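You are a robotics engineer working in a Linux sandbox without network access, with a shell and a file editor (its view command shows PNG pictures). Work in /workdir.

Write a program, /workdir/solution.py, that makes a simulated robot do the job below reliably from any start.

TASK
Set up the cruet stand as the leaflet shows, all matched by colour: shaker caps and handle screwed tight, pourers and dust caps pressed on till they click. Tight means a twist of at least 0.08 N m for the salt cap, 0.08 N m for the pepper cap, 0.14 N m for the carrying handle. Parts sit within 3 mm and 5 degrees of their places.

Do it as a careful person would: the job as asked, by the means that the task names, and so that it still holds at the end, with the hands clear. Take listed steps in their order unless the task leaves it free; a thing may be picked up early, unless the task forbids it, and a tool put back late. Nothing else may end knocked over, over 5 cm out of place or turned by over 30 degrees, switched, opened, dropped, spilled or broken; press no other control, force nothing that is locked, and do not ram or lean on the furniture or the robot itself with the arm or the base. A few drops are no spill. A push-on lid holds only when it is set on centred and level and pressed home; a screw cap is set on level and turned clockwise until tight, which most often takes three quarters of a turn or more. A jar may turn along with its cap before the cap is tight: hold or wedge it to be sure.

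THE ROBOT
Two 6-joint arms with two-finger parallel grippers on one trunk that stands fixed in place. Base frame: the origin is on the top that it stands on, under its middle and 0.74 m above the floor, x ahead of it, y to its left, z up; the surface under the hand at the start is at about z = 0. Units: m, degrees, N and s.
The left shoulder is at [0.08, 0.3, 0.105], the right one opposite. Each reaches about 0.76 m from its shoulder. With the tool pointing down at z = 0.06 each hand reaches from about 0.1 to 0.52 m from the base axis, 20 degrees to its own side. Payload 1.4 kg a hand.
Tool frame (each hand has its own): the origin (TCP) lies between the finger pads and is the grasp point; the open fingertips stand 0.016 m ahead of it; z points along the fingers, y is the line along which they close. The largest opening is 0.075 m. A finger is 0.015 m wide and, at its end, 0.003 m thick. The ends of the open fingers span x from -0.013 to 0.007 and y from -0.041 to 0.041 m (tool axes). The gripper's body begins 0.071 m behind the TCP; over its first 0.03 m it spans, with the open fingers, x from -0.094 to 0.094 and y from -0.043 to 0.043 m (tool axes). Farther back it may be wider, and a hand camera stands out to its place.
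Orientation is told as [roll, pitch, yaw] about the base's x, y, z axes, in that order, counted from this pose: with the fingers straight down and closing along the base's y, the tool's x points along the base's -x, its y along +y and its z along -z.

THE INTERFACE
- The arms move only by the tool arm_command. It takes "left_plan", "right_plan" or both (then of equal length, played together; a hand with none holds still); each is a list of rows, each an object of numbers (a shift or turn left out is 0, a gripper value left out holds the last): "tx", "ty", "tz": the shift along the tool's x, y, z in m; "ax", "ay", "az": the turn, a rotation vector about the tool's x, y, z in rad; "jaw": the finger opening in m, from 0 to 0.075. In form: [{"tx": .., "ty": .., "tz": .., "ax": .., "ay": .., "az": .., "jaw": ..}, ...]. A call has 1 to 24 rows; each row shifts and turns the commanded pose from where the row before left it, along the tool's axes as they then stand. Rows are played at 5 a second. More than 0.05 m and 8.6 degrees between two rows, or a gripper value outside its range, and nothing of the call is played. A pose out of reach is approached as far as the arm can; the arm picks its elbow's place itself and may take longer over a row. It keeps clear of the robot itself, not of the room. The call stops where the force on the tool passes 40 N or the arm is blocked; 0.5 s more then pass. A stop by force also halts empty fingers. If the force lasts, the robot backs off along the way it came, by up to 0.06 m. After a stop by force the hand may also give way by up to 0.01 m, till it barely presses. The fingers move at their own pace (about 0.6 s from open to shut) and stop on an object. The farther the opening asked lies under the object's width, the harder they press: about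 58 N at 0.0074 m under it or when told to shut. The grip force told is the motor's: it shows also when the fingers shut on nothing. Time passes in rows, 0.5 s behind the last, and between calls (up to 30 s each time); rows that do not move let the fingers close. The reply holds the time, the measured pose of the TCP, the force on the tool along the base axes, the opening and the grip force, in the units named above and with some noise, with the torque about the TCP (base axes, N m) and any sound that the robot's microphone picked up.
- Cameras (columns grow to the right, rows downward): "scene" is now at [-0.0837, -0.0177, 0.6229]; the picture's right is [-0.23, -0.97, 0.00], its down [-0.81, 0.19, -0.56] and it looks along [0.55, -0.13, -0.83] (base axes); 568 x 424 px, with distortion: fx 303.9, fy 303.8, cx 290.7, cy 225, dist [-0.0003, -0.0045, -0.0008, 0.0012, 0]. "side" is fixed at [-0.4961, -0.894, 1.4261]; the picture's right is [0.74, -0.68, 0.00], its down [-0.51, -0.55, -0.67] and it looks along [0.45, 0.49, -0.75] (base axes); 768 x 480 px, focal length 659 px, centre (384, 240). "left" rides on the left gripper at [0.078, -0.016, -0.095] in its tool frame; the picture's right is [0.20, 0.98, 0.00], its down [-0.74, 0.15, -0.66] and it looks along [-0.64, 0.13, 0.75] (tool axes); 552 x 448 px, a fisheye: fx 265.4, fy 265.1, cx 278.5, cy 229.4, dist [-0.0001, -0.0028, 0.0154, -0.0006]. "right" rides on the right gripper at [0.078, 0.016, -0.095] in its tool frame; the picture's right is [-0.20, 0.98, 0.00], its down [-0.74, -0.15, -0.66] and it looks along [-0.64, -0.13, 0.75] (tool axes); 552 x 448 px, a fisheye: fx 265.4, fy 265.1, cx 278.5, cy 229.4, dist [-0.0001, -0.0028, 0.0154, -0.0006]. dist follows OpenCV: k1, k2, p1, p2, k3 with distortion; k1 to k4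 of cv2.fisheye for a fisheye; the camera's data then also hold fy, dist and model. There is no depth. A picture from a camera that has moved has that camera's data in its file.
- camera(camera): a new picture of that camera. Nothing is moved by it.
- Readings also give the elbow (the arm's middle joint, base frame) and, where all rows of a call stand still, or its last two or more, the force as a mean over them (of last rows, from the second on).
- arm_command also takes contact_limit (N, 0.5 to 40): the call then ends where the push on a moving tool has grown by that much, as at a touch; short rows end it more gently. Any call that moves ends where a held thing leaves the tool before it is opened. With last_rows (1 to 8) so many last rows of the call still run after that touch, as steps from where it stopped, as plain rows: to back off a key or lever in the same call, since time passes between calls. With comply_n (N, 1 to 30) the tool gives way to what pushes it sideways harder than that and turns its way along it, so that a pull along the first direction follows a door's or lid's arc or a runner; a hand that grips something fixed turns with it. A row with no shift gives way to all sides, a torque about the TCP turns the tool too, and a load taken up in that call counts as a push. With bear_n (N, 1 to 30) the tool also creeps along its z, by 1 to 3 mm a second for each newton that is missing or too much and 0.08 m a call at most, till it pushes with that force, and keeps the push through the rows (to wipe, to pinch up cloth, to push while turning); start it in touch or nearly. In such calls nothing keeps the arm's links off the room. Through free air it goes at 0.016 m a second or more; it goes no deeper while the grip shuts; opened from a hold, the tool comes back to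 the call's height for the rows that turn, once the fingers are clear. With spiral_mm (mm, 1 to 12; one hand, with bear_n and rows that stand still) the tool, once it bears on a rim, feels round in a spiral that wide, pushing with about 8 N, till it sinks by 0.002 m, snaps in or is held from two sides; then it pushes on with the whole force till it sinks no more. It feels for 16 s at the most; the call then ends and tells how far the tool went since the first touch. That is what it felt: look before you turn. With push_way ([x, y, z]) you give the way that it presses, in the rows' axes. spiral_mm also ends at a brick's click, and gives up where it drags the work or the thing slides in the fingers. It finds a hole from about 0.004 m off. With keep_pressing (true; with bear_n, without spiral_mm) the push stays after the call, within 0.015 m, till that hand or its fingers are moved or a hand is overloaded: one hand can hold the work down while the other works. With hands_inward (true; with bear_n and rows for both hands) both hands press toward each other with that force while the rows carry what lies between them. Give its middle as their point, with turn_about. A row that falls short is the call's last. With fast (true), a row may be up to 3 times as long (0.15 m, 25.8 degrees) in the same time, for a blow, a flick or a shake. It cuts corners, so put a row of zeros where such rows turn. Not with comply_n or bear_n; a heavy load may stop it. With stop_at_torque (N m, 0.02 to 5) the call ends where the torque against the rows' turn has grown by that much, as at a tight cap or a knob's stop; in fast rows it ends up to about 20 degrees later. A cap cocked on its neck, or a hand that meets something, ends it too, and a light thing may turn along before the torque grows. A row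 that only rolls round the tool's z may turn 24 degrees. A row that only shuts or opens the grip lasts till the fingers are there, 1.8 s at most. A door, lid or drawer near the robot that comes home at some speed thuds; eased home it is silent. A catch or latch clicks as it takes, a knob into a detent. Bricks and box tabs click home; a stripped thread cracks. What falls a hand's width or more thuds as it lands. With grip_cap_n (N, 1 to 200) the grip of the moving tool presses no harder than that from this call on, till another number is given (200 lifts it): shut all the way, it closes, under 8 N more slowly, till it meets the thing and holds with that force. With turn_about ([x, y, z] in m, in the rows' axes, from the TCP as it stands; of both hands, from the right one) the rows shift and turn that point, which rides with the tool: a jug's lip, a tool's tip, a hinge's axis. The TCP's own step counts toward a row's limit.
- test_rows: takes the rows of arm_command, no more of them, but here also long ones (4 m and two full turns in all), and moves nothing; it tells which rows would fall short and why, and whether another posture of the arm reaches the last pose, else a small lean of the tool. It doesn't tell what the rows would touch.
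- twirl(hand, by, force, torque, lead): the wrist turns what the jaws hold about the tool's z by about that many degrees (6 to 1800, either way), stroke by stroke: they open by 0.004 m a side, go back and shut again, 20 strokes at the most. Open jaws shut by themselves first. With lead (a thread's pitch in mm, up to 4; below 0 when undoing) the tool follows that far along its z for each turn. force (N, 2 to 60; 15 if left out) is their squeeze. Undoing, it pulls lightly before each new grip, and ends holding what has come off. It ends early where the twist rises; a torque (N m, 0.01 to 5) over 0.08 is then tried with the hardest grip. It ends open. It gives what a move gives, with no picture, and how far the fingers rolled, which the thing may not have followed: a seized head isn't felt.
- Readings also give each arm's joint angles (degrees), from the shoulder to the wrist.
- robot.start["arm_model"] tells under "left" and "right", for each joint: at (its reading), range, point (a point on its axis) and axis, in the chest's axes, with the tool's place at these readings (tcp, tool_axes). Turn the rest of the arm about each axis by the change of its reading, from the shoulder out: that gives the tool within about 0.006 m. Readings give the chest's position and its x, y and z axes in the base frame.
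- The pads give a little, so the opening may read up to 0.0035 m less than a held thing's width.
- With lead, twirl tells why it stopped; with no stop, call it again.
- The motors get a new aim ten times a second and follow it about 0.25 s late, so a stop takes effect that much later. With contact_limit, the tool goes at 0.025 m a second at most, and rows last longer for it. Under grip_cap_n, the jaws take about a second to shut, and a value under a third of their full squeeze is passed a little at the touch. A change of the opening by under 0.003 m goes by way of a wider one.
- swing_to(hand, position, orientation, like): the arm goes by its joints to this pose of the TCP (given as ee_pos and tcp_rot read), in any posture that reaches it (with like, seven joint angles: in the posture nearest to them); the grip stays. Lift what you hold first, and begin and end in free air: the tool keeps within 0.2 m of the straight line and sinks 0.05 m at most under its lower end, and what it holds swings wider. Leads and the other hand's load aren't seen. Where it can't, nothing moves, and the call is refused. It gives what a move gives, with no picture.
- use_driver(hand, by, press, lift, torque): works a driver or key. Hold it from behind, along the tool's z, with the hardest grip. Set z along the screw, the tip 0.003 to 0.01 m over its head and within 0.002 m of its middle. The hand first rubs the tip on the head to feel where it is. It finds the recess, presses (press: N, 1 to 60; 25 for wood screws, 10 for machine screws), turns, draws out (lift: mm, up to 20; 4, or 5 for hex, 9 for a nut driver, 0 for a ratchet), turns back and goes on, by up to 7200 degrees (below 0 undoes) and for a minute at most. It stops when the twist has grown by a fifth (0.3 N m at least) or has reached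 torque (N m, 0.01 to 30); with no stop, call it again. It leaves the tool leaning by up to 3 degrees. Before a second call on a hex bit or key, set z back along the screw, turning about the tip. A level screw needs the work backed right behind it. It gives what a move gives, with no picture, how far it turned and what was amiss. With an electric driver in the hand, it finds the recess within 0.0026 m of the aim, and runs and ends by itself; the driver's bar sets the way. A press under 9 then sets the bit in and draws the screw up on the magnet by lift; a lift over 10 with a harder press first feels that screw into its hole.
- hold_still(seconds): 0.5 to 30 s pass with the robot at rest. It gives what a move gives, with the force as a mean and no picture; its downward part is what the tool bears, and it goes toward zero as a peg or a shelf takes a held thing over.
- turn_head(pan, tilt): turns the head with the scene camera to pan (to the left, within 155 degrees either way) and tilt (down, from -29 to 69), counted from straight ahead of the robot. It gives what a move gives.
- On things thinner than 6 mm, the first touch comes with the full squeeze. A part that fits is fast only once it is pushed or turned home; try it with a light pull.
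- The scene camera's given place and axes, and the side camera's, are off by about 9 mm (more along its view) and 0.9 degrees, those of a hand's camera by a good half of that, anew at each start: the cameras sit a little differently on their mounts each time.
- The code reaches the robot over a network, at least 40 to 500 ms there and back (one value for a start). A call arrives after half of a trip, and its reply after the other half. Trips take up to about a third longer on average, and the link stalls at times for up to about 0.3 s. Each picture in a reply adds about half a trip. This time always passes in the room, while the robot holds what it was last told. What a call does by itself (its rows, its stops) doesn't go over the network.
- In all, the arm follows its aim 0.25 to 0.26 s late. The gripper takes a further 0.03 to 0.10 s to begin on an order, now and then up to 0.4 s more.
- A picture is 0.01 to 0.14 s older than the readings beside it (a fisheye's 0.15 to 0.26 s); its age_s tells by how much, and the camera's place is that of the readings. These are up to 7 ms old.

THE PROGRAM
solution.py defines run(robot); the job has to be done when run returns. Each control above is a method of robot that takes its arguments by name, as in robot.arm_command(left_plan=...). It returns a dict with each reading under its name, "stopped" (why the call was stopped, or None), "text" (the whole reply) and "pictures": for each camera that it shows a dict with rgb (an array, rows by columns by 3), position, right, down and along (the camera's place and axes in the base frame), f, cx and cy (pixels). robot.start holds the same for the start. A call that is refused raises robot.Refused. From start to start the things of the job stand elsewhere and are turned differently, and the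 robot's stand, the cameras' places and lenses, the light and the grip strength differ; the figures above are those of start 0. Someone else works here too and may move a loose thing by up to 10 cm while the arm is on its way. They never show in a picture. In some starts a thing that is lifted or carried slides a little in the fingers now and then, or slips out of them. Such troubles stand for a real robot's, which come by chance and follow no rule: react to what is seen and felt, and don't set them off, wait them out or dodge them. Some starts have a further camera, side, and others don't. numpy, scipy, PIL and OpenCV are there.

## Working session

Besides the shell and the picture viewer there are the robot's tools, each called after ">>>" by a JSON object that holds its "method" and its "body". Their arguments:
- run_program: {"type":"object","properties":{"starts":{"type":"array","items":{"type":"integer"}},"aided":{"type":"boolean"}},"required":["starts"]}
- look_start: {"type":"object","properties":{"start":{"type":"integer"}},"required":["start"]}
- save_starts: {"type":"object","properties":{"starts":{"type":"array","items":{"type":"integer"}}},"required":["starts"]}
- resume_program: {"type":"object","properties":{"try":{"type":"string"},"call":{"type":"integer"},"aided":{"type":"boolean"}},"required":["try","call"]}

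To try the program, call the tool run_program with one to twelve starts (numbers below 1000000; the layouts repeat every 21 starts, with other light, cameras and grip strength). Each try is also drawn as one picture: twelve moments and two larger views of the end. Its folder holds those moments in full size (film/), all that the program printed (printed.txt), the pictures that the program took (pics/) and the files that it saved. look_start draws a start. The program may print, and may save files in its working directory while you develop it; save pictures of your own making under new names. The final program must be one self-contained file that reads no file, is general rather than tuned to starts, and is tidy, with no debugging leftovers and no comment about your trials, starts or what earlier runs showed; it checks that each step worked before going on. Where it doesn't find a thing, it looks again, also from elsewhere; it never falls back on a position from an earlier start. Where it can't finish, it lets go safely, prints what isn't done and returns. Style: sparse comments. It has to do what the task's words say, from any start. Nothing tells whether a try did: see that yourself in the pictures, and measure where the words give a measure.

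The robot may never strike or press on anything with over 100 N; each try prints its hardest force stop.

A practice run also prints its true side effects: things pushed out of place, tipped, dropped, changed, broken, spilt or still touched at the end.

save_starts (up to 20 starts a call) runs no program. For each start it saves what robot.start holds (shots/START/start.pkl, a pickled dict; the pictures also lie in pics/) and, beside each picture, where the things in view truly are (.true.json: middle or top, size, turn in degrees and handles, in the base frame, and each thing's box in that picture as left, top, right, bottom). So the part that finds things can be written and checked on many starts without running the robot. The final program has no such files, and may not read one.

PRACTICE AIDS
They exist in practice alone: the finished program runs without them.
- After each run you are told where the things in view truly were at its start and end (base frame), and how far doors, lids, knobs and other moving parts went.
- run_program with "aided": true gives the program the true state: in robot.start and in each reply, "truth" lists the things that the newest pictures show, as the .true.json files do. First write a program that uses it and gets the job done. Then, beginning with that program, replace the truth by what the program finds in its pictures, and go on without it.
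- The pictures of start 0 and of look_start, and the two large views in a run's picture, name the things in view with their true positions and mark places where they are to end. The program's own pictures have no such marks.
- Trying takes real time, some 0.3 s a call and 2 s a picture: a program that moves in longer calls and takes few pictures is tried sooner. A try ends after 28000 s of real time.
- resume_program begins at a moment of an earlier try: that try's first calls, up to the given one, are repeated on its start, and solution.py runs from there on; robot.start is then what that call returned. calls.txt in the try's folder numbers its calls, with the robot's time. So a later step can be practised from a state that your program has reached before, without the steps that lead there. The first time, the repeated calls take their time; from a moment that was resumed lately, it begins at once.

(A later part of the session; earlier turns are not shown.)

```bash
cd /workdir; cat src/geo.py src/vision.py src/parts.py src/belief.py
```

```text
import time

import cv2
import numpy as np
from scipy.sparse.csgraph import dijkstra
from scipy.spatial import ConvexHull

DOWN = np.diag([-1.0, 1.0, -1.0])
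UP = np.array([0.0, 0.0, 1.0])
norm = np.linalg.norm


# ---- Geometry

def vec(*a):
    return np.array(a, float)


def unit(v):
    return v / (norm(v, axis=-1, keepdims=True) + 1e-12)


def wrap(a, period=360.0):
    return (a + period / 2) % period - period / 2


def expm(w):
    return cv2.Rodrigues(np.asarray(w, float).reshape(3, 1))[0]


def logm(R):
    v = vec(R[2, 1] - R[1, 2], R[0, 2] - R[2, 0], R[1, 0] - R[0, 1]) / 2
    s, c = norm(v), (np.trace(R) - 1) / 2
    if s < 1e-6 and c < 0:
        return cv2.Rodrigues(np.array(R))[0].ravel()
    return v * (np.arctan2(s, c) / s if s > 1e-9 else 1.0)


def turn(axis, rad):
    R = np.zeros(np.shape(rad) + (3, 3))
    i, j = (axis + 1) % 3, (axis + 2) % 3
    R[..., axis, axis] = 1
    R[..., i, i] = R[..., j, j] = np.cos(rad)
    R[..., j, i], R[..., i, j] = np.sin(rad), -np.sin(rad)
    return R


def rotx(deg):
    return turn(0, np.radians(deg))


def roty(deg):
    return turn(1, np.radians(deg))


def rotz(deg):
    return turn(2, np.radians(deg))


def pose(p=(0, 0, 0), R=np.eye(3)):
    T = np.zeros(np.broadcast_shapes(np.shape(p)[:-1], np.shape(R)[:-2]) + (4, 4))
    T[..., :3, :3], T[..., :3, 3], T[..., 3, 3] = R, p, 1
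    return T


def twist(x):
    return pose(x[:3], expm(x[3:6]))


def inv(T):
    R = np.swapaxes(T[..., :3, :3], -1, -2)
    return pose(-(R @ T[..., :3, 3:])[..., 0], R)


def apply(T, P):
    moved = np.asarray(P, float) @ np.swapaxes(T[..., :3, :3], -1, -2)
    return moved + (T[..., None, :3, 3] if np.ndim(P) > 1 else T[..., :3, 3])


def raised(T, dz):
    return pose(np.multiply.outer(dz, UP)) @ T


def between(A, B, s):
    return pose(A[:3, 3] + s * (B[:3, 3] - A[:3, 3]), A[:3, :3] @ expm(s * logm(A[:3, :3].T @ B[:3, :3])))


def gap(A, B):
    """Distance in m and angle in degrees between two poses."""
    return norm(A[:3, 3] - B[:3, 3]), np.degrees(norm(logm(A[:3, :3].T @ B[:3, :3])))


def tilt_of(T):
    return np.degrees(np.arccos(np.clip(T[..., 2, 2], -1, 1)))


def yaw_of(T):
    return np.degrees(np.arctan2(T[..., 1, 0] - T[..., 0, 1], T[..., 0, 0] + T[..., 1, 1]))


def square_up(M):
    u, _, v = np.linalg.svd(M)
    return u @ v


def tool_pose(p, yaw, lean):
    """Tool heading along yaw, its fingers leaning that far ahead from straight down."""
    return pose(p, rotz(yaw) @ roty(-np.asarray(lean)) @ DOWN)


class Chain:
    """Kinematics of one arm; all methods also take stacks of postures or poses."""

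    AXES = (2, 1, 1, 1, 0, 2)

    def __init__(self, model, chest):
        real = [0, 1, 3, 4, 5, 6]
        points, axes = apply(chest, np.array(model['point'])[real]), np.array(model['axis'])[real] @ chest[:3, :3].T
        tool = chest @ pose(model['tcp'], square_up(np.array(model['tool_axes']).T))
        wrist = points[4] + axes[4] * (axes[4] @ (points[5] - points[4]))
        self.foot = vec(*points[0, :2], points[1, 2])
        self.offset = norm(points[1] - self.foot)
        self.lengths = norm(np.diff([*points[1:4], wrist], axis=0), axis=1)
        self.steps = [self.foot, vec(self.offset, 0, 0), *np.outer(self.lengths, UP), np.zeros(3)]
        self.tip = -apply(inv(tool), wrist)
        self.limits = np.zeros((2, 6))
        q = self.ik(tool)[0]
        signs = np.sign(np.sum(self.frames(q)[2] * axes, 1))
        self.limits = np.sort(q + signs * np.radians(np.array(model['range']).T - model['at'])[:, real], 0)
        self.limits[0, 2] = np.radians(20)

    def frames(self, q):
        R, p, points, axes = np.eye(3), np.zeros(q.shape[:-1] + (3,)), [], []
        for k, axis in enumerate(self.AXES):
            p = p + R @ self.steps[k]
            R = R @ turn(axis, q[..., k])
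            points.append(p)
            axes.append(R[..., axis])
        return pose(p + R @ self.tip, R), np.stack(points, -2), np.stack(axes, -2)

    def fk(self, q):
        return self.frames(q)[0]

    def jacobian(self, q, at):
        _, points, axes = self.frames(q)
        return np.vstack([np.cross(axes, at - points).T, axes.T])

    def margin(self, q):
        return np.degrees(np.minimum(q - self.limits[0], self.limits[1] - q).min(-1))

    def limited(self, q):
        return np.clip(q, self.limits[0] + 0.008, self.limits[1] - 0.008)

    def ik(self, T):
        """Joint angles for T and their least margin in degrees, which is below 0 out of reach."""
        upper, fore, last = self.lengths
        w = T[..., :3, 3] - T[..., :3, :3] @ self.tip - self.foot
        pan = np.arctan2(w[..., 1], w[..., 0])
        M = turn(2, -pan) @ T[..., :3, :3]
        pitch = np.arctan2(M[..., 0, 2], M[..., 2, 2]) % (2 * np.pi)
        r, z = np.hypot(w[..., 0], w[..., 1]) - self.offset - last * np.sin(pitch), w[..., 2] - last * np.cos(pitch)
        elbow = np.arccos(np.clip((r * r + z * z - upper ** 2 - fore ** 2) / (2 * upper * fore), -1, 1))
        shoulder = np.arctan2(r, z) - np.arctan2(fore * np.sin(elbow), upper + fore * np.cos(elbow))
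        side, roll = -np.arcsin(np.clip(M[..., 1, 2], -1, 1)), np.arctan2(M[..., 1, 0], M[..., 1, 1])
        q = np.stack([pan, shoulder, elbow, pitch - shoulder - elbow, side, roll], -1)
        return q, self.margin(q)


# ---- Pictures and outlines

GREEN, RED, BLUE, DARK, WOOD, WHITE, METAL, PLAIN = range(8)


def ramp(x, a, b):
    return np.clip((x - a) / (b - a), 0, 1)


def blur(image, sigma):
    return cv2.GaussianBlur(image, (0, 0), sigma)


class Picture:
    def __init__(self, data):
        self.rgb = blur(np.ascontiguousarray(data['rgb'][:, :, :3]).astype(np.float32), 0.7)
        self.size = vec(self.rgb.shape[1], self.rgb.shape[0])
        self.focal = vec(data['f'], data.get('fy', data['f']))
        self.centre = vec(data['cx'], data['cy']) - 0.5
        self.dist = np.r_[data.get('dist', []), np.zeros(5)][:5]
        self.fisheye = data.get('model') == 'fisheye'
        self.given = pose(data['position'], square_up(np.array([data['right'], data['down'], data['along']]).T))
        self.maps, self.tensors, self.fan = {}, {}, None

    def project(self, P):
        x, y, z, d = P[..., 0], P[..., 1], P[..., 2], self.dist
        if self.fisheye:
            r = np.hypot(x, y) + 1e-12
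            t = np.arctan2(r, z)
            s = np.minimum(t * t, 2.0)
            k = t * (1 + s * (d[0] + s * (d[1] + s * (d[2] + s * d[3])))) / r
            a, b = x * k, y * k
        else:
            z = np.maximum(z, 1e-4)
            x, y = x / z, y / z
            s = np.minimum(x * x + y * y, 4.0)
            k = 1 + s * (d[0] + s * (d[1] + s * d[4]))
            a = x * k + 2 * d[2] * x * y + d[3] * (s + 2 * x * x)
            b = y * k + d[2] * (s + 2 * y * y) + 2 * d[3] * x * y
        return np.stack([a, b], -1) * self.focal + self.centre

    def rays(self, uv):
        goal = (np.asarray(uv, float) - self.centre) / self.focal
        m = goal.copy()
        for _ in range(6):
            r = norm(m, axis=-1, keepdims=True) + 1e-12
            P = np.concatenate([m * np.sin(r) / r, np.cos(r)] if self.fisheye else [m, np.ones_like(r)], -1)
            m = m + goal - (self.project(P) - self.centre) / self.focal
        return unit(P)

    def all_rays(self):
        if self.fan is None:
            self.fan = self.rays(np.stack(np.meshgrid(*[np.arange(0, n, 2) for n in self.size]), -1))
        return self.fan

    def covers(self, uv, margin=4):
        inside = np.all((uv > margin) & (uv < self.size - 1 - margin), -1)
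        return inside & (norm(uv - self.centre, axis=-1) < 1.06 * self.focal[0] - margin) if self.fisheye else inside

    def sample(self, uv, image):
        at = uv.reshape(len(uv), -1, 2).astype(np.float32)
        out = cv2.remap(image, at, None, cv2.INTER_LINEAR, borderMode=cv2.BORDER_REPLICATE)
        return out.reshape(uv.shape[:-1] + image.shape[2:])

    def colour(self, which):
        """How much each pixel looks like that colour, from 0 to 1."""
        if not self.maps:
            r, g, b = cv2.split(np.log(self.rgb + 8))
            hue, cold, light = 1.5 * g - r - 0.5 * b, b - r, np.maximum(np.maximum(r, g), b)
            light = light - np.percentile(light[::4, ::4], 80)
            green, red, blue = ramp(hue, 0.06, 0.22), ramp(-hue, 0.14, 0.32), ramp(cold, -0.62, -0.25)
            grey = (1 - green) * (1 - red) * ramp(cold, 0.25, 0.0)
            dark = grey * ramp(light + 0.5 * np.clip(-cold - 0.3, 0, 0.6), -0.25, -0.65)
            blue *= (1 - green) * np.maximum(ramp(light + 0.6 * np.clip(-cold - 0.1, 0, 1), -0.1, -0.5), ramp(cold, -0.1, 0.15))
            self.maps = {GREEN: green, RED: red, BLUE: np.maximum(blue, 0.7 * dark), DARK: dark,
                         WHITE: grey * ramp(cold, -0.62, -0.42) * ramp(light, -0.7, -0.3),
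                         WOOD: grey * ramp(cold, -0.45, -0.6) * ramp(light, -1.0, -0.6)}
        return self.maps[which]

    def texture(self, sigma):
        if sigma not in self.tensors:
            x, y = [cv2.Sobel(self.rgb, cv2.CV_32F, *d) / 8 / np.sqrt(self.rgb.mean(2, keepdims=True) / 100 + 0.25) for d in ((1, 0), (0, 1))]
            t = cv2.merge([np.mean(a * b, 2) for a, b in ((x, x), (x, y), (y, y))])
            self.tensors[sigma] = blur(t / (t[..., :1] + t[..., 2:] + 16), sigma)
        return self.tensors[sigma]

    def grain(self, uv, n, sigma=0.7):
        """How strongly the picture changes across each normal and along it, from 0 to 1."""
        t = self.sample(uv, self.texture(sigma))
        across = t[..., 0] * n[..., 0] ** 2 + 2 * t[..., 1] * n[..., 0] * n[..., 1] + t[..., 2] * n[..., 1] ** 2
        return across, t[..., 0] + t[..., 2] - across

    def gradient(self, uv, n, reach):
        """Colour gradient along each normal, in half-pixel steps from -reach to reach."""
        s = np.arange(-2 * reach - 1, 2 * reach + 2) / 2
        line = uv[:, None] + n[:, None] * s[None, :, None]
        along = np.stack([n[:, 1], -n[:, 0]], -1)[:, None]
        c = sum(self.sample(line + k * along, self.rgb) for k in (-1, 0, 1)) / 3
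        g = (c[:, 2:] - c[:, :-2]) / np.sqrt(c[:, 1:-1].mean(-1, keepdims=True) / 100 + 0.25)
        return s[1:-1], np.sqrt(np.mean(g * g, -1))

    def edges(self, uv, n, reach):
        """Offsets and strengths (0 to 1) of the strongest edges along each normal."""
        s, g = self.gradient(uv, n, reach)
        a, b, c = g[:, :-2], g[:, 1:-1], g[:, 2:]
        strength = np.where((b > a) & (b >= c), b * b / (b * b + 25), 0)
        offset = s[1:-1] + 0.25 * (a - c) / np.minimum(a - 2 * b + c, -1e-6)
        best = np.argsort(-strength, 1)[:, :4]
        return np.take_along_axis(offset, best, 1), np.take_along_axis(strength, best, 1)


def circle(r, z, at=(0, 0), n=24):
    a = np.arange(n) * 2 * np.pi / n
    return np.c_[at[0] + r * np.cos(a), at[1] + r * np.sin(a), np.full(n, z)]


def rectangle(hx, hy, z, at=(0, 0), corner=0.0):
    return np.array([[at[0] + sx * (hx - corner) + corner * np.cos(a), at[1] + sy * (hy - corner) + corner * np.sin(a), z]
                     for k, (sx, sy) in enumerate(((1, 1), (-1, 1), (-1, -1), (1, -1)))
                     for a in np.radians(90 * k + np.linspace(0, 90, 4 if corner else 1))])


class Shape:
    """Convex solids that give outlines, hide what lies behind them and stand in the way. Built in mm."""

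    def __init__(self):
        self.solids, self.blocks, self.low, self.high = [], [], np.inf, -np.inf
        self.edges, self.corners = np.zeros((0, 15)), np.zeros((0, 3))

    def solid(self, *rings, colour=PLAIN, weight=1.0, crease=0.0, keep=None):
        P = np.vstack(rings) / 1000
        hull = ConvexHull(P)
        self.solids.append((np.unique(hull.equations.round(7), axis=0), P.mean(0), norm(P - P.mean(0), axis=1).max()))
        self.corners = np.vstack([self.corners, P[hull.vertices]])
        self.middle = (self.corners.min(0) + self.corners.max(0)) / 2
        self.radius = norm(self.corners - self.middle, axis=1).max()
        rows = []
        for i, face in enumerate(hull.simplices):
            for k, j in enumerate(hull.neighbors[i]):
                a, b, ends = hull.equations[i, :3], hull.equations[j, :3], (P[face[k - 1]], P[face[k - 2]])
                if i < j and a @ b < 0.99999 and weight and (keep is None or keep(*ends)):
                    rows.append(np.r_[ends[0], ends[1], a, b, weight, crease * (a @ b < 0.75), colour])
        self.edges = np.vstack([self.edges] + rows)
        return self

    def block(self, low, high, is_round=False):
        self.blocks.append((np.add(low, high) / 2000, np.subtract(high, low) / 2000, is_round))
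        self.low, self.high = np.minimum(self.low, np.divide(low, 1000)), np.maximum(self.high, np.divide(high, 1000))
        return self

    def box(self, low, high, **look):
        middle, half = np.add(low, high) / 2, np.subtract(high, low) / 2
        return self.block(low, high).solid(*[rectangle(*half[:2], z, middle) for z in (low[2], high[2])], **look)

    def round(self, r0, r1, z0, z1, at=(0, 0), **look):
        r = max(r0, r1)
        self.block((at[0] - r, at[1] - r, z0), (at[0] + r, at[1] + r, z1), True)
        return self.solid(circle(r0, z0, at), circle(r1, z1, at), **look)

    def lines(self, P, facing=UP, weight=1.0):
        rows = [np.r_[a, b, facing, facing, 0, weight, PLAIN] for a, b in zip(P / 1000, np.roll(P, -1, 0) / 1000)]
        self.edges = np.vstack([self.edges] + rows)
        return self

    def outline(self, eye, step):
        """Points on the edges that show from eye: place, direction, outward normal if any, weight and colour."""
        E = self.edges
        view = unit(eye - (E[:, :3] + E[:, 3:6]) / 2)
        f1, f2 = np.sum(view * E[:, 6:9], 1), np.sum(view * E[:, 9:12], 1)
        w = np.where(f1 * f2 < 0, E[:, 12], np.where(np.minimum(f1, f2) > 0.12, E[:, 13], 0))
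        E, view, rim, w = E[w > 0], view[w > 0], (f1 * f2 < 0)[w > 0], w[w > 0]
        d = E[:, 3:6] - E[:, :3]
        across = np.cross(d, view)
        length = norm(across, axis=1)
        sign = np.where(np.sum(across * (E[:, 6:9] + E[:, 9:12]), 1) < 0, -1.0, 1.0)[:, None]
        ends = np.cumsum(length)
        s = np.arange(step / 2, length.sum(), step)
        i = np.minimum(np.searchsorted(ends, s), len(ends) - 1)
        P = E[i, 3:6] - d[i] * ((ends[i] - s) / length[i])[:, None]
        shown = ~self.hides(eye, P, -0.00025)
        P, i = P[shown], i[shown]
        outward = (unit(across) * sign * rim[:, None])[i]
        free = rim[i] & ~self.hides(eye, eye + 3 * (P + 0.001 * outward - eye))
        return P, unit(d * sign)[i], outward, w[i], np.where(free, E[i, 14], PLAIN).astype(int)

    def hides(self, eye, P, grow=0.0):
        hidden = np.zeros(len(P), bool)
        some = np.flatnonzero(passes(eye, P, self.middle[None], self.radius + abs(grow)))
        for planes, middle, radius in self.solids if len(some) else ():
            near = some[passes(eye, P[some], middle[None], radius + abs(grow)) & ~hidden[some]]
< truncated lines 359-458 >
...3)]
        r = outer / 2
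        balls += [(x, r, z, r) for x in np.linspace(front - r, back + r, 3 + int((front - back) / (2.2 * r + 5)))]
    return np.array(balls) / 1000


FINGER_BALLS = finger_balls()
PALM = Shape().box((-96, -50, -100), (14, 50, -57), weight=0).round(32, 32, -190, -100, (-44, 0), weight=0)
PALM_BALLS = np.array([(x, y, -77, 19) for x in (-78, -54, -29, -4) for y in (-31, 0, 31)]
                      + [(-44, 0, z, 34) for z in (-105, -135, -166)] + [(-80, 0, -100, 22)]) / 1000
MAST = Shape().block((-75, -55, 0), (35, 55, 700), True).round(55, 50, 0, 40, weight=0)
FOOTING = Shape().block((-14, -84, -150), (14, 84, -60))
PEDESTAL = Shape().block((-55, -55, -105), (55, 55, 45), True).box((-42, -105, -105), (42, 105, -99), weight=0)


# ---- What is known of the arms, the cameras and the things

def skew(v):
    return np.cross(np.eye(3), v)


def spread(shift, height, tilt, yaw):
    """Standard deviations of a pose, from mm and degrees."""
    return np.r_[vec(shift, shift, height) / 1000, np.radians([tilt, tilt, yaw])]


class Body:
    """A shape with an uncertain pose, which may ride on an arm or on another body."""

    def __init__(self, belief, shape=None, name=''):
        self.belief, self.shape, self.name = belief, shape, name
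        self.local, self.carrier = None, None
        self.girth = shape and np.prod(np.ptp(shape.corners, axis=0) / 2) ** (1 / 3)
        self.span = belief.enrol(self, np.zeros(6))

    def known(self):
        return self.local is not None and (not isinstance(self.carrier, Body) or self.carrier.known())

    def pose(self):
        return self.local if self.carrier is None else self.carrier.pose() @ self.local

    def motion(self, at):
        """How a point riding on the body shifts, and how the body turns, with each unknown."""
        if self.carrier is None:
            G, R = np.zeros((6, len(self.belief.cov))), np.eye(3)
        else:
            G, R = self.carrier.motion(at), self.carrier.pose()[:3, :3]
        G[:, self.span] += np.block([[R, skew(self.pose()[:3, 3] - at) @ R], [0 * R, R]])
        return G

    def nudge(self, d):
        if self.local is not None:
            self.local = pose(self.local[:3, 3] + d[:3], expm(d[3:]) @ self.local[:3, :3])

    def put(self, T, sigma, carrier=None):
        self.carrier, self.local = carrier, T if carrier is None else inv(carrier.pose()) @ T
        self.belief.cov[self.span] = self.belief.cov[:, self.span] = 0
        self.loosen(sigma)

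    def loosen(self, sigma):
        self.belief.cov[self.span, self.span] += np.diag(np.square(sigma))

    def centre(self):
        return apply(self.pose(), self.shape.middle)

    def rides_on(self, other):
        return self.carrier is other or isinstance(self.carrier, Body) and self.carrier.rides_on(other)


class Linkage:
    """An arm as it truly stands: its readings plus errors that the pictures bring to light."""

    WANDER = np.radians([0.12, 0.12, 0.12, 0.2, 0.2, 0.25])
    MIDDLE = np.radians([0, 10, 100, 50, 0, 0])

    def __init__(self, belief, chain, q):
        self.belief, self.chain, self.q, self.errors = belief, chain, q, np.zeros(24)
        offsets, gains, sag = [1, 1, 1, 2.5, 2.5, 3], [0.4, 0.4, 0.4, 0.6, 0.6, 0.6], [0, 1.5, 1.5, 4, 4, 4]
        self.span = belief.enrol(self, np.r_[np.radians(offsets + gains + sag), self.WANDER])
        self.cached = None

    def basis(self, q):
        T, points, axes = self.chain.frames(q)
        lever = np.cross(axes, apply(T, vec(-0.035, 0, -0.1)) - points)[:, 2]
        return np.hstack([np.eye(6), np.diag(q - self.MIDDLE), np.diag(lever), np.eye(6)])

    def error(self, q):
        return self.basis(q) @ self.errors

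    def state(self):
        if self.cached is None:
            basis = self.basis(self.q)
            q = self.q + basis @ self.errors
            self.cached = (q, basis) + self.chain.frames(q)
        return self.cached

    def posture(self):
        return self.state()[0]

    def pose(self):
        return self.state()[2]

    def motion(self, at):
        _, basis, _, points, axes = self.state()
        G = np.zeros((6, len(self.belief.cov)))
        G[:, self.span] = np.vstack([np.cross(axes, at - points).T, axes.T]) @ basis
        return G

    def nudge(self, d):
        self.errors, self.cached = self.errors + d, None

    def loosen(self, sigma):
        span = slice(self.span.start, self.span.start + 6)
        self.belief.cov[span, span] += np.eye(6) * sigma[3] ** 2

    def moved_to(self, q):
        step = np.degrees(np.abs(q - self.q))
        kept = np.exp(-step / 25 - step.sum() / 400 - 0.1 * ramp(step, 0.15, 0.8))
        span, cov = slice(self.span.stop - 6, self.span.stop), self.belief.cov
        cov[span] *= kept[:, None]
        cov[:, span] *= kept
        cov[span, span] += np.diag(self.WANDER ** 2 * (1 - kept ** 2))
        self.errors = np.r_[self.errors[:18], self.errors[18:] * kept]
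        self.q, self.cached = q, None


class View:
    """A picture with its camera and the parts of the robot that stood in the way."""

    def __init__(self, picture, camera, shapes, balls):
        self.picture, self.camera, self.slack = picture, camera, 0.12
        eye = camera.pose()
        self.shapes, self.balls = [(s, inv(eye) @ T) for s, T in shapes], np.c_[apply(inv(eye), balls[:, :3]), balls[:, 3]]

    def pose(self):
        return self.camera.pose() if self.camera else self.anchor.pose() @ self.local

    def motion(self, at):
        return (self.camera or self.anchor).motion(at)

    def freeze(self, anchor):
        self.anchor, self.local, self.camera, self.slack = anchor, inv(anchor.pose()) @ self.pose(), None, 0.8

    def shows(self, P, bodies, own=None):
        """Which of the points lie in the picture with nothing in front of them."""
        T = self.pose()
        Pc = apply(inv(T), P)
        shown = self.picture.covers(self.picture.project(Pc)) & (Pc[:, 2] > 0.01)
        Pc = Pc - 0.002 * unit(Pc)
        shown &= ~passes(np.zeros(3), Pc, self.balls[:, :3], self.balls[:, 3])
        for shape, M, grow in [(*pair, 0.001) for pair in self.shapes] + [(b.shape, inv(T) @ b.pose(), 0) for b in bodies]:
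            if shape is not own and shown.any():
                back = inv(M)
                shown[shown] = ~shape.hides(back[:3, 3], apply(back, Pc[shown]), grow)
        return shown


class Sighting:
    """The outline of one shape in one view."""

    def __init__(self, view, shape, T, others, step=2.5):
        self.view, self.shape = view, shape
        eye = apply(inv(T), view.pose()[:3, 3])
        self.scale = view.picture.focal[0] / max(norm(eye - shape.middle), 0.06)
        self.spacing = max(step, shape.radius * self.scale / 30)
        traced = shape.outline(eye, self.spacing / self.scale)
        shown = view.shows(apply(T, traced[0]), others, shape)
        self.P, self.D, self.outward, self.w, self.colours = [a[shown] for a in traced]
        self.share = self.w.sum() / max(traced[3].sum(), 1e-9)
        self.support = self.filled = self.contrast = 0.0

    def place(self, T):
        picture, M = self.view.picture, inv(self.view.pose()) @ T
        self.uv = picture.project(apply(M, self.P))
        t = unit(picture.project(apply(M, self.P + 1e-4 * self.D)) - self.uv)
        self.n = np.stack([-t[:, 1], t[:, 0]], 1)
        return self

    def slopes(self, T, at):
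        """How each point's pixel moves as the shape shifts and turns about at."""
        P, back = apply(T, self.P), inv(self.view.pose())
        G = np.stack([self.view.picture.project(apply(back, P + 1e-5 * e)) - self.uv for e in np.eye(3)], -1) / 1e-5
        return np.concatenate([G, np.cross((P - at)[:, None], G)], -1)

    def colouring(self, shifts, depth=2.0):
        """For each shift in the picture, how much of the shape's colour lies just inside and outside the outline."""
        inside, outside, total = np.zeros(len(shifts)), np.zeros(len(shifts)), 1e-9
        for colour in set(self.colours) - {PLAIN}:
            i = np.flatnonzero(self.colours == colour)
            at, n, picture = self.uv[i, None] + shifts, self.n[i, None], self.view.picture
            if colour == METAL:
                inner, outer = picture.grain(at, n)
            else:
                inner, outer = [picture.sample(at + d * n, picture.colour(colour)) for d in (-depth, depth)]
            inside += self.w[i] @ inner
            outside += self.w[i] @ outer
            total += self.w[i].sum()
        return inside / total, outside / total

    def judge(self):
        offsets, strengths = self.view.picture.edges(self.uv, self.n, 2)
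        self.support = self.w @ (strengths * np.exp(-0.5 * (offsets / 0.9) ** 2)).max(1) / self.w.sum()
        inside, outside = self.colouring(np.zeros((1, 2)))
        self.filled, self.contrast = inside[0], inside[0] - outside[0]
        return self


def grid(reach, step):
    line = np.arange(-int(reach / step), int(reach / step) + 1) * float(step)
    return np.stack(np.meshgrid(line, line), -1).reshape(-1, 2)


class Belief:
    """A Kalman filter over all bodies and linkages, fed with the edges in the pictures."""

    def __init__(self):
        self.cov, self.members = np.zeros((0, 0)), []

    def enrol(self, member, sigma):
        n = len(self.cov)
        self.cov = np.pad(self.cov, (0, len(sigma))) + np.diag(np.r_[np.zeros(n), np.square(sigma)])
        self.members.append(member)
        return slice(n, n + len(sigma))

    def nudge(self, d):
        for member in self.members:
            member.nudge(d[member.span])

    def save(self):
        return self.cov.copy(), [(m, {k: vars(m)[k] for k in ('local', 'carrier', 'errors', 'cached') if k in vars(m)}) for m in self.members]

    def restore(self, saved):
        self.cov = saved[0].copy()
        for member, values in saved[1]:
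            vars(member).update(values)

    def sightings(self, views, bodies, scene):
        found = []
        for view in views:
            for body in bodies:
                s = Sighting(view, body.shape, body.pose(), [b for b in scene if b is not body])
                if len(s.P) >= 8 and s.share > 0.1:
                    s.body = body
                    found.append(s.place(body.pose()))
        return found

    def linearise(self, s):
        T = s.body.pose()
        at = apply(T, s.P.mean(0))
        return s.place(T).slopes(T, at), s.body.motion(at) - s.view.motion(at)

    def catch(self, sightings):
        """Slide the outlines onto their colours, all in one consistent way, so that the fit to the edges starts near enough."""
        beams = [(0.0, np.zeros(len(self.cov)), self.cov)]
        for s in sorted(sightings, key=lambda s: -np.sum(s.colours != PLAIN) * s.share):
            A, G = self.linearise(s)
            G, slack = A.mean(0) @ G, np.eye(2) * (s.view.slack ** 2 + 0.3)
            sigma = np.sqrt(np.linalg.eigvalsh(G @ self.cov @ G.T + slack)[1])
            if sigma < 1.6 or np.sum(s.colours != PLAIN) < 6:
                continue
            shifts = grid(min(3.5 * sigma, 90), np.clip(sigma / 6, 1, 1.5 if METAL in s.colours else 4))
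            inside, outside = s.colouring(shifts, np.clip(sigma / 3, 1.5, max(1.5, s.scale * s.shape.radius / 6)))
            weight = min(np.sum(s.colours != PLAIN), 40) * s.share ** 0.5
            grown = list(beams)
            for value, total, cov in beams:
                back, misses = np.linalg.inv(G @ cov @ G.T + slack + np.eye(2) * (1 + sigma / 12) ** 2), shifts - G @ total
                score = weight * (inside - outside - 0.15) - 0.5 * np.sum(misses @ back * misses, 1)
                gain = cov @ G.T @ back
                for _ in range(2):
                    i = score.argmax()
                    grown.append((value + score[i], total + gain @ misses[i], cov - gain @ (G @ cov)))
                    score[norm(shifts - shifts[i], axis=1) < max(6, sigma)] = -1e9
            beams = sorted(grown, key=lambda beam: -beam[0])[:4]
        self.nudge(beams[0][1])
        return beams[0][1]

    def fit(self, sightings, total, reaches):
        """Iterated update on the edges; returns the whole change of the unknowns and their new covariance."""
        n = len(self.cov)
        for reach in reaches:
            terms = []
            for s in sightings:
                A, G = self.linearise(s)
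                J = np.c_[np.einsum('ij,ijk->ik', s.n, A), s.n, np.sum(s.outward ** 2, 1)]
                loose = np.hypot(vec(s.view.slack, s.view.slack, 0.3), 0.00012 * s.scale)
                terms.append((J, G, np.diag(np.r_[np.zeros(6), loose ** -2]), s.w, *s.view.picture.edges(s.uv, s.n, reach)))
            guesses = np.zeros((len(terms), 9))
            for width in np.geomspace(reach / 2, max(0.7, reach / 5), 3):
                H, b, kept = np.zeros((n, n)), np.zeros(n), []
                for (J, G, slack, w, offsets, strengths), y in zip(terms, guesses):
                    score = strengths * np.exp(-0.5 * ((offsets - (J @ y)[:, None]) / width) ** 2)
                    chosen = np.take_along_axis(offsets, score.argmax(1)[:, None], 1)[:, 0]
                    weighted = J.T * (w * score.max(1) / width ** 2)
                    h, g = weighted @ J + slack, weighted @ chosen
                    own = np.linalg.solve(h[6:, 6:], np.c_[h[6:, :6], g[6:]])
                    reduced = np.c_[h[:6, :6], g[:6]] - h[:6, 6:] @ own
                    H += G.T @ reduced[:, :6] @ G
                    b += G.T @ reduced[:, 6]
                    kept.append(own)
                cov = np.linalg.solve(np.eye(n) + self.cov @ H, self.cov)
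                step = cov @ (b + H @ total) - total
                for k, (term, own) in enumerate(zip(terms, kept)):
                    y = term[1] @ step
                    guesses[k] = np.r_[y, own[:, 6] - own[:, :6] @ y]
            self.nudge(step)
            total = total + step
        return total, (cov + cov.T) / 2

    def align(self, views, bodies, scene):
        """Bring the estimate in line with the views; returns every sighting, judged."""
        total = self.catch(self.sightings(views, bodies, scene))
        sightings = self.sightings(views, bodies, scene)
        if not sightings:
            return []
        total = self.fit(sightings, total, (6, 4))[0]
        sightings = [s.judge() for s in self.sightings(views, bodies, scene)]
        trusted = [s for s in sightings if plausible(s)]
        if trusted:
            self.cov = self.fit(trusted, total, (3, 2))[1]
        else:
            self.nudge(-total)
        return [s.place(s.body.pose()).judge() for s in sightings]


def plausible(s):
    coloured = np.sum(s.colours < WHITE) >= 6
    return s.support > 0.3 and s.filled > 0.3 if coloured else s.support > 0.22


def quality(sightings):
    weights = [min(s.w.sum(), 60) for s in sightings]
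    return np.dot(weights, [s.support for s in sightings]) / (sum(weights) + 3)
```

```bash
cd /workdir; tail -25 src/vision.py; cat src/parts.py; cat src/arm.py src/things.py
```

```text
        some = np.flatnonzero(passes(eye, P, self.middle[None], self.radius + abs(grow)))
        for planes, middle, radius in self.solids if len(some) else ():
            near = some[passes(eye, P[some], middle[None], radius + abs(grow)) & ~hidden[some]]
            if len(near):
                rate = (P[near] - eye) @ planes[:, :3].T
                t = (grow - planes[:, :3] @ eye - planes[:, 3]) / np.where(np.abs(rate) < 1e-12, 1e-12, rate)
                enter = np.maximum(np.where(rate < 0, t, -np.inf).max(1), 0)
                hidden[near] = enter < np.minimum(np.where(rate >= 0, t, np.inf).min(1), 1)
        return hidden

    def distance(self, P):
        least = np.inf
        for middle, half, is_round in self.blocks:
            d = np.abs(P - middle)
            d = np.stack([np.hypot(d[:, 0], d[:, 1]), d[:, 2]], 1) - half[1:] if is_round else d - half
            least = np.minimum(least, norm(np.maximum(d, 0), axis=1) + np.minimum(d.max(1), 0))
        return least


def passes(eye, P, centres, radii):
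    """Whether the line from eye to each point runs through any of the balls."""
    D, C = P - eye, centres - eye
    along, length = D @ C.T, np.sum(D * D, 1)[:, None]
    t = np.clip(along / (length + 1e-12), 0, 1)
    return np.any(np.sum(C * C, 1) - 2 * t * along + t * t * length < radii ** 2, 1)


# ---- Shapes of the things and the robot, in mm

BOARD_TOP = 0.012
BASE_TOP = 0.028
POCKETS = {'cruet': (36, 58, 23.7), 'shaker': (-40, 58, 19.8)}
HOLDERS = ((56.5, 285), (56.5, -285), (-120, -362))
BASE_ON_BOARD = pose((0.04, 0, BOARD_TOP))
FINGER = ((15, 6.2, -6, 2.7, 0.1), (-11.8, 6.5, -28.7, 7.3, 0.7), (-28, 6.5, -43.4, 14, 2),
          (-52, 6.5, -66.9, 24, 3.2), (-62, 7, -90, 25, 3.2))


def board_shape():
    s = Shape().box((-165, -430, 0), (165, 430, 12), weight=0.15).box((153, -430, 12), (165, 430, 37), weight=0)
    for at in HOLDERS:
        s.round(16, 12.5, 12, 29, at, weight=0)
    return s.block((228, -310, 0), (420, 290, 270))


def base_shape():
    s = Shape().box((-75, -100, 0), (75, 100, 28), weight=0.6, crease=0.8).round(3.3, 3.3, 28, 40, weight=0)
    s.edges[(s.edges[:, 2] == BASE_TOP) & (s.edges[:, 5] == BASE_TOP), 14] = WHITE
    for x, y, half in POCKETS.values():
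        s.lines(rectangle(half, half, 28, (x, y))).lines(rectangle(half, half, 28, (x, -y)))
    return s


def bottle_shape(colour, half, corner, body, shoulder, top, neck, mouth):
    s = Shape().block((-half, -half, 0), (half, half, (body + shoulder) / 2))
    s.solid(rectangle(half, half, 0, corner=corner), rectangle(half, half, body, corner=corner), circle(neck, shoulder), colour=colour)
    return s.round(neck, neck, shoulder, top, colour=colour, crease=0.7).lines(circle(mouth, top), weight=0.7)


def cruet_shape(colour):
    return bottle_shape(colour, 23, 6.5, 85.5, 100, 118, 12.65, 8.45)


def shaker_shape(colour):
    return bottle_shape(colour, 18.8, 5, 47.6, 57.6, 70, 13.1, 10)


def cap_shape(colour):
    return Shape().round(17.4, 17.4, 0, 16, colour=colour, crease=0.5)


def dust_cap_shape(colour):
    return Shape().round(7.15, 7.15, 0, 20.5, colour=colour, crease=0.3)


def pourer_shape(colour):
    s = Shape().round(6.9, 9, 0, 14, colour=DARK).round(12.9, 12.9, 14, 25.8, colour=colour, crease=0.5)
    return s.round(5.35, 5.35, 25.8, 40.7, colour=colour, crease=0.5).round(3.3, 3.3, 40.7, 54, weight=0.7)


def handle_shape(colour):
    s = Shape().round(9.7, 9.7, 0, 18.5, colour=colour, crease=0.5).round(3.9, 3.9, 18.5, 151, colour=colour)
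    tube = [apply(pose((0, 0, 176), roty(a)) @ pose((0, 0, 23), roty(90)), circle(2.9, 0, n=8)) for a in range(0, 361, 20)]
    for a, b in zip(tube, tube[1:]):
        way = unit(b.mean(0) - a.mean(0))
        s.solid(a, b, colour=colour, keep=lambda p, q: abs(unit(p - q) @ way) > 0.95)
    return s.block((-26, -26, 153), (26, 26, 202), True)


def finger_shape(side):
    s = Shape()
    levels = [np.array([[x, side * y, z] for x, y in ((front, inner), (front, outer), (back, inner), (back, inner + 3))])
              for z, front, back, outer, inner in FINGER]
    for k in range(4):
        s.solid(levels[k], levels[k + 1], colour=DARK, weight=k < 3, keep=lambda p, q: abs(p[2] - q[2]) > 1e-4 or p[2] > 0)
    return s.solid(*[rectangle(50, 14, z, (-41, side * 13)) for z in (-55, -84)], weight=0)


def finger_balls():
    """Rows of x, y, z and radius that fill one finger, counted from its pad."""
    balls = []
    for z in (13.7, 9, 4, -2, -8, -15, -23, -32, -42, -52, -66):
        front, back, outer = [np.interp(-z, [-level[0] for level in FINGER], [level[k] for level in FINGER]) for k in (1, 2, 3)]
        r = outer / 2
        balls += [(x, r, z, r) for x in np.linspace(front - r, back + r, 3 + int((front - back) / (2.2 * r + 5)))]
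    return np.array(balls) / 1000


FINGER_BALLS = finger_balls()
PALM = Shape().box((-96, -50, -100), (14, 50, -57), weight=0).round(32, 32, -190, -100, (-44, 0), weight=0)
PALM_BALLS = np.array([(x, y, -77, 19) for x in (-78, -54, -29, -4) for y in (-31, 0, 31)]
                      + [(-44, 0, z, 34) for z in (-105, -135, -166)] + [(-80, 0, -100, 22)]) / 1000
MAST = Shape().block((-75, -55, 0), (35, 55, 700), True).round(55, 50, 0, 40, weight=0)
FOOTING = Shape().block((-14, -84, -150), (14, 84, -60))
PEDESTAL = Shape().block((-55, -55, -105), (55, 55, 45), True).box((-42, -105, -105), (42, 105, -99), weight=0)


# ---- Moving an arm

class Trouble(Exception):
    pass


class Refusal(Trouble):
    pass


def read_pose(reply, side):
    roll, pitch, yaw = reply[side + '_tcp_rot']
    return pose(reply[side + '_ee_pos'], rotz(yaw) @ roty(pitch) @ rotx(roll) @ DOWN)


class Arm(Linkage):
    OPEN = 0.075
    STIFFNESS = vec(80, 80, 80, 10, 10, 10)
    DRAG = np.radians([0.35, 0.85, 0.85, 0.85, 0.65, 0.6])
    SAG = np.radians([0, -0.15, -0.1, 0, 0, 0])

    def __init__(self, bench, side):
        start = bench.robot.start
        chest = pose(start['chest position'], np.array(start['chest axes']).T)
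        chain = Chain(start['arm_model'][side], chest)
        super().__init__(bench.belief, chain, chain.ik(read_pose(start, side))[0])
        self.bench, self.side, self.width = bench, side, start[side + '_width']
        self.outward = np.sign(chain.foot[1])
        self.lag = self.DRAG * (1, 1, 1, -1, 1, 1)
        self.aim, self.load, self.grip, self.held = None, None, None, 0.0
        self.played, self.caution, self.ahead = 0, 0.007, []
        self.camera = Body(self.belief)
        self.mount = inv(read_pose(start, side)) @ Picture(start['pictures'][side]).given
        self.camera.put(self.pose() @ self.mount, spread(4, 4, 0.35, 0.35), self)
        self.fingers = [Body(self.belief, finger_shape(sign), 'finger') for sign in (1, -1)]
        self.take(start)

    def take(self, reply):
        self.moved_to(self.chain.ik(read_pose(reply, self.side))[0])
        self.width, self.joints = reply[self.side + '_width'], list(reply[self.side + '_joint angles'])
        for finger, sign in zip(self.fingers, (1, -1)):
            finger.carrier, finger.local = self, pose((0, sign * self.width / 2, 0))

    def hand_balls(self, jaw):
        finger = FINGER_BALLS + (0, jaw / 2, 0, 0)
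        lens, root = self.camera.local[:3, 3] - 0.011 * self.camera.local[:3, 2], vec(-0.015, 0, -0.125)
        stalk = [(*(root + s * (lens - root)), 0.008) for s in (0.2, 0.35, 0.5, 0.65, 0.8)]
        return np.vstack([finger, finger * (1, -1, 1, 1), PALM_BALLS, stalk, (*lens, 0.019)])

    def link_balls(self, q):
        _, p, axes = self.chain.frames(q)
        back = unit(np.cross(p[..., 3, :] - p[..., 2, :], axes[..., 2, :]))
        centres = [p[..., 1, :] + s * (p[..., 2, :] - p[..., 1, :]) for s in (0.2, 0.4, 0.6, 0.8, 1)]
        centres += [p[..., 2, :] + s * (p[..., 3, :] - p[..., 2, :]) + 0.05 * (1 - s) * back for s in (0.17, 0.34, 0.5, 0.67, 0.84, 1)]
        centres += [(p[..., 3, :] + p[..., 4, :]) / 2 - 0.035 * axes[..., 4, :], p[..., 4, :] - 0.058 * axes[..., 4, :]]
        return np.stack(centres, -2), vec(45, 42, 42, 48, 55, 50, 42, 40, 38, 38, 44, 42, 46) / 1000

    def balls(self, q):
        hand, (centres, radii) = self.hand_balls(self.width), self.link_balls(q)
        return np.vstack([np.c_[apply(self.chain.fk(q), hand[:, :3]), hand[:, 3]], np.c_[centres, radii]])

    def freedom(self, q, jaw):
        """How far the postures are from where the robot holds the hand off its shoulder, or has the wrist right above it."""
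        T, points, _ = self.chain.frames(q - self.error(self.q))
        hand = self.hand_balls(jaw)[::-1]
        hand = np.vstack([hand[:24], hand[24::3]])
        P, foot = apply(T, hand[:, :3]), self.chain.foot
        shoulder = np.stack([points[:, 1], (points[:, 1] + foot) / 2 - 0.028 * UP], 1)
        low = (FOOTING.distance(P.reshape(-1, 3) - foot).reshape(len(q), -1) - hand[:, 3]).min(1) - 0.025
        room = np.minimum(low, ball_gap(P, hand[:, 3], shoulder, vec(0.048, 0.048))) - self.caution
        return np.minimum(room, norm((points[:, 4] - foot)[:, :2], axis=1) - 0.03)

    def call(self, name, **arguments):
        reply = self.bench.call(name, **arguments)
        self.caution += 0.002 * ("robot's body" in reply['text'])
        if reply['stopped'] or 'out of reach' in reply['text']:
            self.aim = None
        if self.load and abs(self.width - self.held) > 0.003:
            self.held = self.width
            raise Trouble(f'the {self.load.name} has slipped ' + ('out of' if self.width < 0.002 else 'in') + ' the fingers')
        return reply

    def anchor(self):
        """Rows count from the commanded pose, which creeps and which only a swing sets to a known value."""
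        T = self.chain.fk(self.chain.limited(self.q + self.bias(self.q)))
        R = T[:3, :3] @ DOWN
        angles = np.degrees([np.arctan2(R[2, 1], R[2, 2]), -np.arcsin(R[2, 0]), np.arctan2(R[1, 0], R[0, 0])])
        try:
            self.call('swing_to', hand=self.side, position=T[:3, 3].tolist(), orientation=angles.tolist(), like=self.joints)
        except Refusal:
            T = self.chain.fk(self.q)
        self.aim, self.played = T, 0

    def play(self, commands, push=0.0):
        if self.aim is None or self.played > 12 and not push:
            self.anchor()
        rows, self.played = [], self.played + 1
        for T in self.chain.fk(self.chain.limited(np.array(commands))):
            distance, angle = gap(self.aim, T)
            for left in range(int(max(distance / 0.049, angle / 8.5)) + 1, 0, -1):
                step = between(self.aim, T, 1 / left)
                E = inv(self.aim) @ step
                rows.append(dict(zip(('tx', 'ty', 'tz', 'ax', 'ay', 'az'), np.r_[E[:3, 3], logm(E[:3, :3])].tolist())))
                self.aim = step
        for k in range(0, len(rows), 24):
            reply = self.call('arm_command', **{self.side + '_plan': rows[k:k + 24]})
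            if self.aim is None:
                break
        return reply

    def bias(self, q, push=0.0, at=None):
        """How far the joints must be commanded ahead to bear the load and to press down with push at a tool point."""
        T = self.chain.fk(q)
        torque = np.zeros(6)
        if self.load:
            torque += self.load.weight * self.chain.jacobian(q, apply(T @ self.load.local, self.load.shape.middle))[2]
        if push:
            torque -= push * self.chain.jacobian(q, apply(T, at))[2]
        return self.SAG + torque / self.STIFFNESS

    def commands(self, postures, push=0.0, at=None):
        readings = np.array([q - self.error(q) for q in postures])
        moving = np.clip(np.diff([self.q, *readings], axis=0) / np.radians(0.15), -1, 1)
        return [q + self.DRAG * m + self.bias(q, push, at) for q, m in zip(readings, moving)]

    def pace(self, path, speed):
        """The path cut into rows, gently started and ended."""
        T = self.chain.fk(path)
        steps = [max(gap(a, b)[0] / 0.04, gap(a, b)[1] / 7, np.degrees(np.abs(d).max()) / 10) for a, b, d in zip(T, T[1:], np.diff(path, axis=0))]
        done = np.r_[0, np.cumsum(steps)] + 1e-9 * np.arange(len(path))
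        count = int(done[-1] / speed) + 3
        rate = np.minimum(np.minimum(np.arange(count), np.arange(count)[::-1]) + 1, 3) / 3
        return np.stack([np.interp(np.cumsum(rate) / rate.sum() * done[-1], done, joint) for joint in path.T], 1)

    def follow(self, paths, speed=1.0, push=0.0, at=None):
        commands = self.commands(np.vstack([self.pace(path, speed) for path in paths]), push, at)
        return self.play(commands + commands[-1:], push)

    def solve(self, T):
        q, margin = self.chain.ik(T)
        if margin < 0:
            raise Trouble(f'the {self.side} hand cannot reach there')
        return q

    def eased(self, goals):
        """Postures for those of the goals that can be reached, with the tool leaned outward as little as that takes."""
        found = []
        for T in goals:
            axis = np.cross(unit((T[:3, 3] - self.chain.foot) * (1, 1, 0)), UP)
            q, margins = self.chain.ik(pose(T[:3, 3], [expm(axis * np.radians(a)) @ T[:3, :3] for a in range(0, 70, 2)]))
            found += list(q[margins > 1.5][:1])
        return found

    def lifted(self, q, dz):
        """The posture in which the shoulder alone has raised the load by dz."""
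        foot = apply(self.chain.fk(q), self.load.local[:3, 3])
        return q + np.eye(6)[1] * dz / self.chain.jacobian(q, foot)[2, 1]

    def line(self, goal, start=None):
        start = self.pose() if start is None else start
        path, margins = self.chain.ik(np.array([between(start, goal, s) for s in np.linspace(0, 1, 9)]))
        if margins[1:].min() < min(0.3, margins[0]):
            raise Trouble(f'the {self.side} hand cannot reach there')
        return path

    def glide(self, goal, speed=0.3, **options):
        return self.follow([self.line(goal)], speed, **options)

    def pass_through(self, goals, speed):
        postures = self.eased(goals)
        if postures:
            self.follow([np.array([self.posture(), *postures])], speed)

    def ease(self):
        """Take the strain off the joints but for a light push, so that nothing is pulled out of its seat."""
        rest = self.q + self.bias(self.q, 1.5, np.zeros(3))
        start = rest if self.aim is None else self.chain.ik(self.aim)[0]
        self.play(np.linspace(start, rest, 5)[1:], True)

    def set_jaw(self, jaw, force=200):
        self.call('arm_command', **{self.side + '_plan': [{'jaw': float(min(jaw, self.OPEN))}]}, grip_cap_n=force)

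    def settle(self, goal, at, tolerance=0.0005):
        """Work the joints past their friction until the tool point at is level with where the goal posture has it."""
        goal = goal - self.error(goal)
        J = self.chain.jacobian(goal, apply(self.chain.fk(goal), at))
        way = vec(1, 1, 1, -1, 1, 1)
        lag, moving, wanted = self.lag, np.ones(6, bool), goal
        for _ in range(7):
            rest = self.q + self.bias(self.q)
            end = np.where(moving, wanted + self.bias(goal) + lag, rest)
            back = np.where(moving, end - way * (2 * self.DRAG + np.radians(0.8)), rest)
            self.play([back] * 3 + [back + (end - back) * s for s in (1 / 3, 2 / 3, 1, 1)])
            lag[:] = np.clip(lag + 0.7 * moving * np.clip(wanted - self.q, -0.01, 0.01), -0.028, 0.028)
            miss = (goal - self.q) * (1, 0, 1, 1, 1, 1)
            off = J[:2] @ miss
            if np.degrees(norm(J[3:] @ miss)) > 1.2:
                moving, wanted = np.ones(6, bool), goal
            elif norm(off) < tolerance:
                break
            else:
                fix = np.zeros(6)
                fix[3:5] = np.linalg.lstsq(J[:2, 3:5], off, rcond=0.1)[0]
                moving, wanted = np.abs(fix) * norm(J[:2], axis=0) > 0.6 * tolerance, self.q + fix
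            tolerance *= 1.07
        return norm(off)


# ---- The parts, the ways to hold them and their seats

class Grip:
    """The part's axis, at a height, runs between the pads so far ahead of the TCP; the hand leans from that axis.
    Flats repeat with a period and square up when gripped. In mm and degrees."""

    def __init__(self, height, lean, cost, width, period=0, ahead=13, span=None, spare=19):
        self.lean, self.cost, self.period = lean, cost, period
        self.height, self.width, self.ahead, self.span, self.spare = vec(height, width, ahead, span or width, spare) / 1000

    def tools(self, azimuths):
        return tool_pose(self.height * UP, np.asarray(azimuths, float), self.lean) @ pose(-self.ahead * UP)

    def azimuths(self):
        return np.arange(0, 360, self.period or 15)

    def opening(self, wide=True):
        return min(self.span + self.spare * (1 if wide else 0.7), Arm.OPEN)


def grips(heights, leans, best, *rest, cost=0.0, **options):
    return [Grip(h, lean, cost + 0.3 * k + abs(lean - best) / 50, *rest, **options) for k, h in enumerate(heights) for lean in leans]


def askew(height, *rest, **options):
    """For parts that lie; where there is little room, with the fingers less widely open."""
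    return grips((height,), ASKEW, 90, *rest, cost=2, **options) + grips((height,), ASKEW[:-2], 90, *rest, cost=7, spare=9, **options)


STEEP = (-40, -30, -15, 0, 10, 20, 30, 40, 50)
ASKEW = (-135, -125, -110, -90, -70, -55, 60, 75, 90, 110, 125, 135, 150, -150, 180)
KINDS = {
    'shaker': (shaker_shape, grips((28, 34), STEEP, 10, 38, 90) + askew(30, 38, 90, 5), 1.0, 40),
    'cruet': (cruet_shape, grips((55, 66), STEEP, 10, 46, 90) + askew(55, 46, 90, 5), 1.5, 45),
    'cap': (cap_shape, grips((6, 8), STEEP, 10, 35) + askew(8, 35, ahead=12), 0.1, 25),
    'pourer': (pourer_shape, grips((21, 23), STEEP, 10, 26) + askew(20, 26, ahead=11) + grips((35,), ASKEW[:-3], 90, 10.7, cost=6), 0.1, 25),
    'dust cap': (dust_cap_shape, grips((8, 11), STEEP, 10, 15) + askew(11, 15), 0.0, 20),
    'handle': (handle_shape, grips((100, 85), (60, 70, 80, 90), 70, 7.8, ahead=9) + grips((100, 80, 65, 50), (70, 80, 90, -90), 70, 7.8, cost=1)
               + grips((176,), range(-30, 71, 10), 30, 6, 180, 0, 52, cost=1) + grips((125, 35), (70, 90, 110, -90), 90, 7.8, cost=5), 0.8, 50)}

SEATED_GRIPS = {'cap': grips((6,), (0, 10, 20, 30), 10, 35), 'pourer': grips((35,), STEEP, 10, 10.7, span=26),
                'handle': grips((105, 95), (70, 80), 75, 7.8, ahead=5, span=14)}
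RING_GRIPS = grips((176,), (20, 30, 40, 50, 60), 30, 6, 180, -4, 52)


class Thing(Body):
    def __init__(self, belief, name, kind, colour):
        make, self.grips, self.weight, self.squeeze = KINDS[kind]
        super().__init__(belief, make(colour), name)
        self.kind, self.colour, self.tried, self.axis = kind, colour, [], UP
        self.fit, self.good = 0.0, 0.42 if kind == 'handle' else 0.52
        self.symmetry = {'shaker': 90, 'cruet': 90, 'handle': 180}.get(kind, 0)
        rings = [circle(half[0], z, middle, 8) if is_round else rectangle(*half[:2], z, middle)
                 for middle, half, is_round in self.shape.blocks
                 for z in np.linspace(middle[2] - half[2], middle[2] + half[2], 2 + int(half[2] / 0.01))]
        self.skin = np.vstack(rings)

    def attitudes(self, step):
        """The turns in which it can rest: upright first, then on its side and on its head."""
        side = rotx(92) if self.kind == 'handle' else roty(90)
        upright = [rotz(yaw) for yaw in range(0, self.symmetry or 1, step)]
        return upright + [rotz(yaw) @ side for yaw in range(0, 360, step)] + [roty(180)] * ('cap' in self.kind)


class Seat:
    """Where a part belongs on its host, how deep it goes in and how high it rests until it is fastened, in mm."""

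    def __init__(self, thing, host, at, depth, rest=0, pitch=0, snaps=False):
        self.thing, self.host, self.local = thing, host, pose(np.divide(at, 1000))
        self.depth, self.rest, self.pitch = vec(depth, rest, pitch) / 1000
        self.snaps, self.done, self.stuck, self.turned = snaps, False, False, 0.0

    def pose(self):
        return self.host.pose() @ self.local

    def miss(self):
        """Where the part is, counted from its seat."""
        return inv(self.pose()) @ self.thing.pose()

    def height(self):
        return self.miss()[2, 3]

    def level(self, height=None):
        """The pose on the seat's axis at a height, by default the part's own, turned as the part is."""
        M = self.miss()
        yaw = yaw_of(M) - (wrap(yaw_of(M), 90) if self.thing.symmetry == 90 else 0)
        return self.pose() @ pose((M[2, 3] if height is None else height) * UP, rotz(yaw))

    def entered(self):
        if not self.thing.known() or not self.host.known():
            return False
        M = self.miss()
        return -0.003 < M[2, 3] < self.depth - 0.002 and norm(M[:2, 3]) < 0.003 and tilt_of(M) < 8
```

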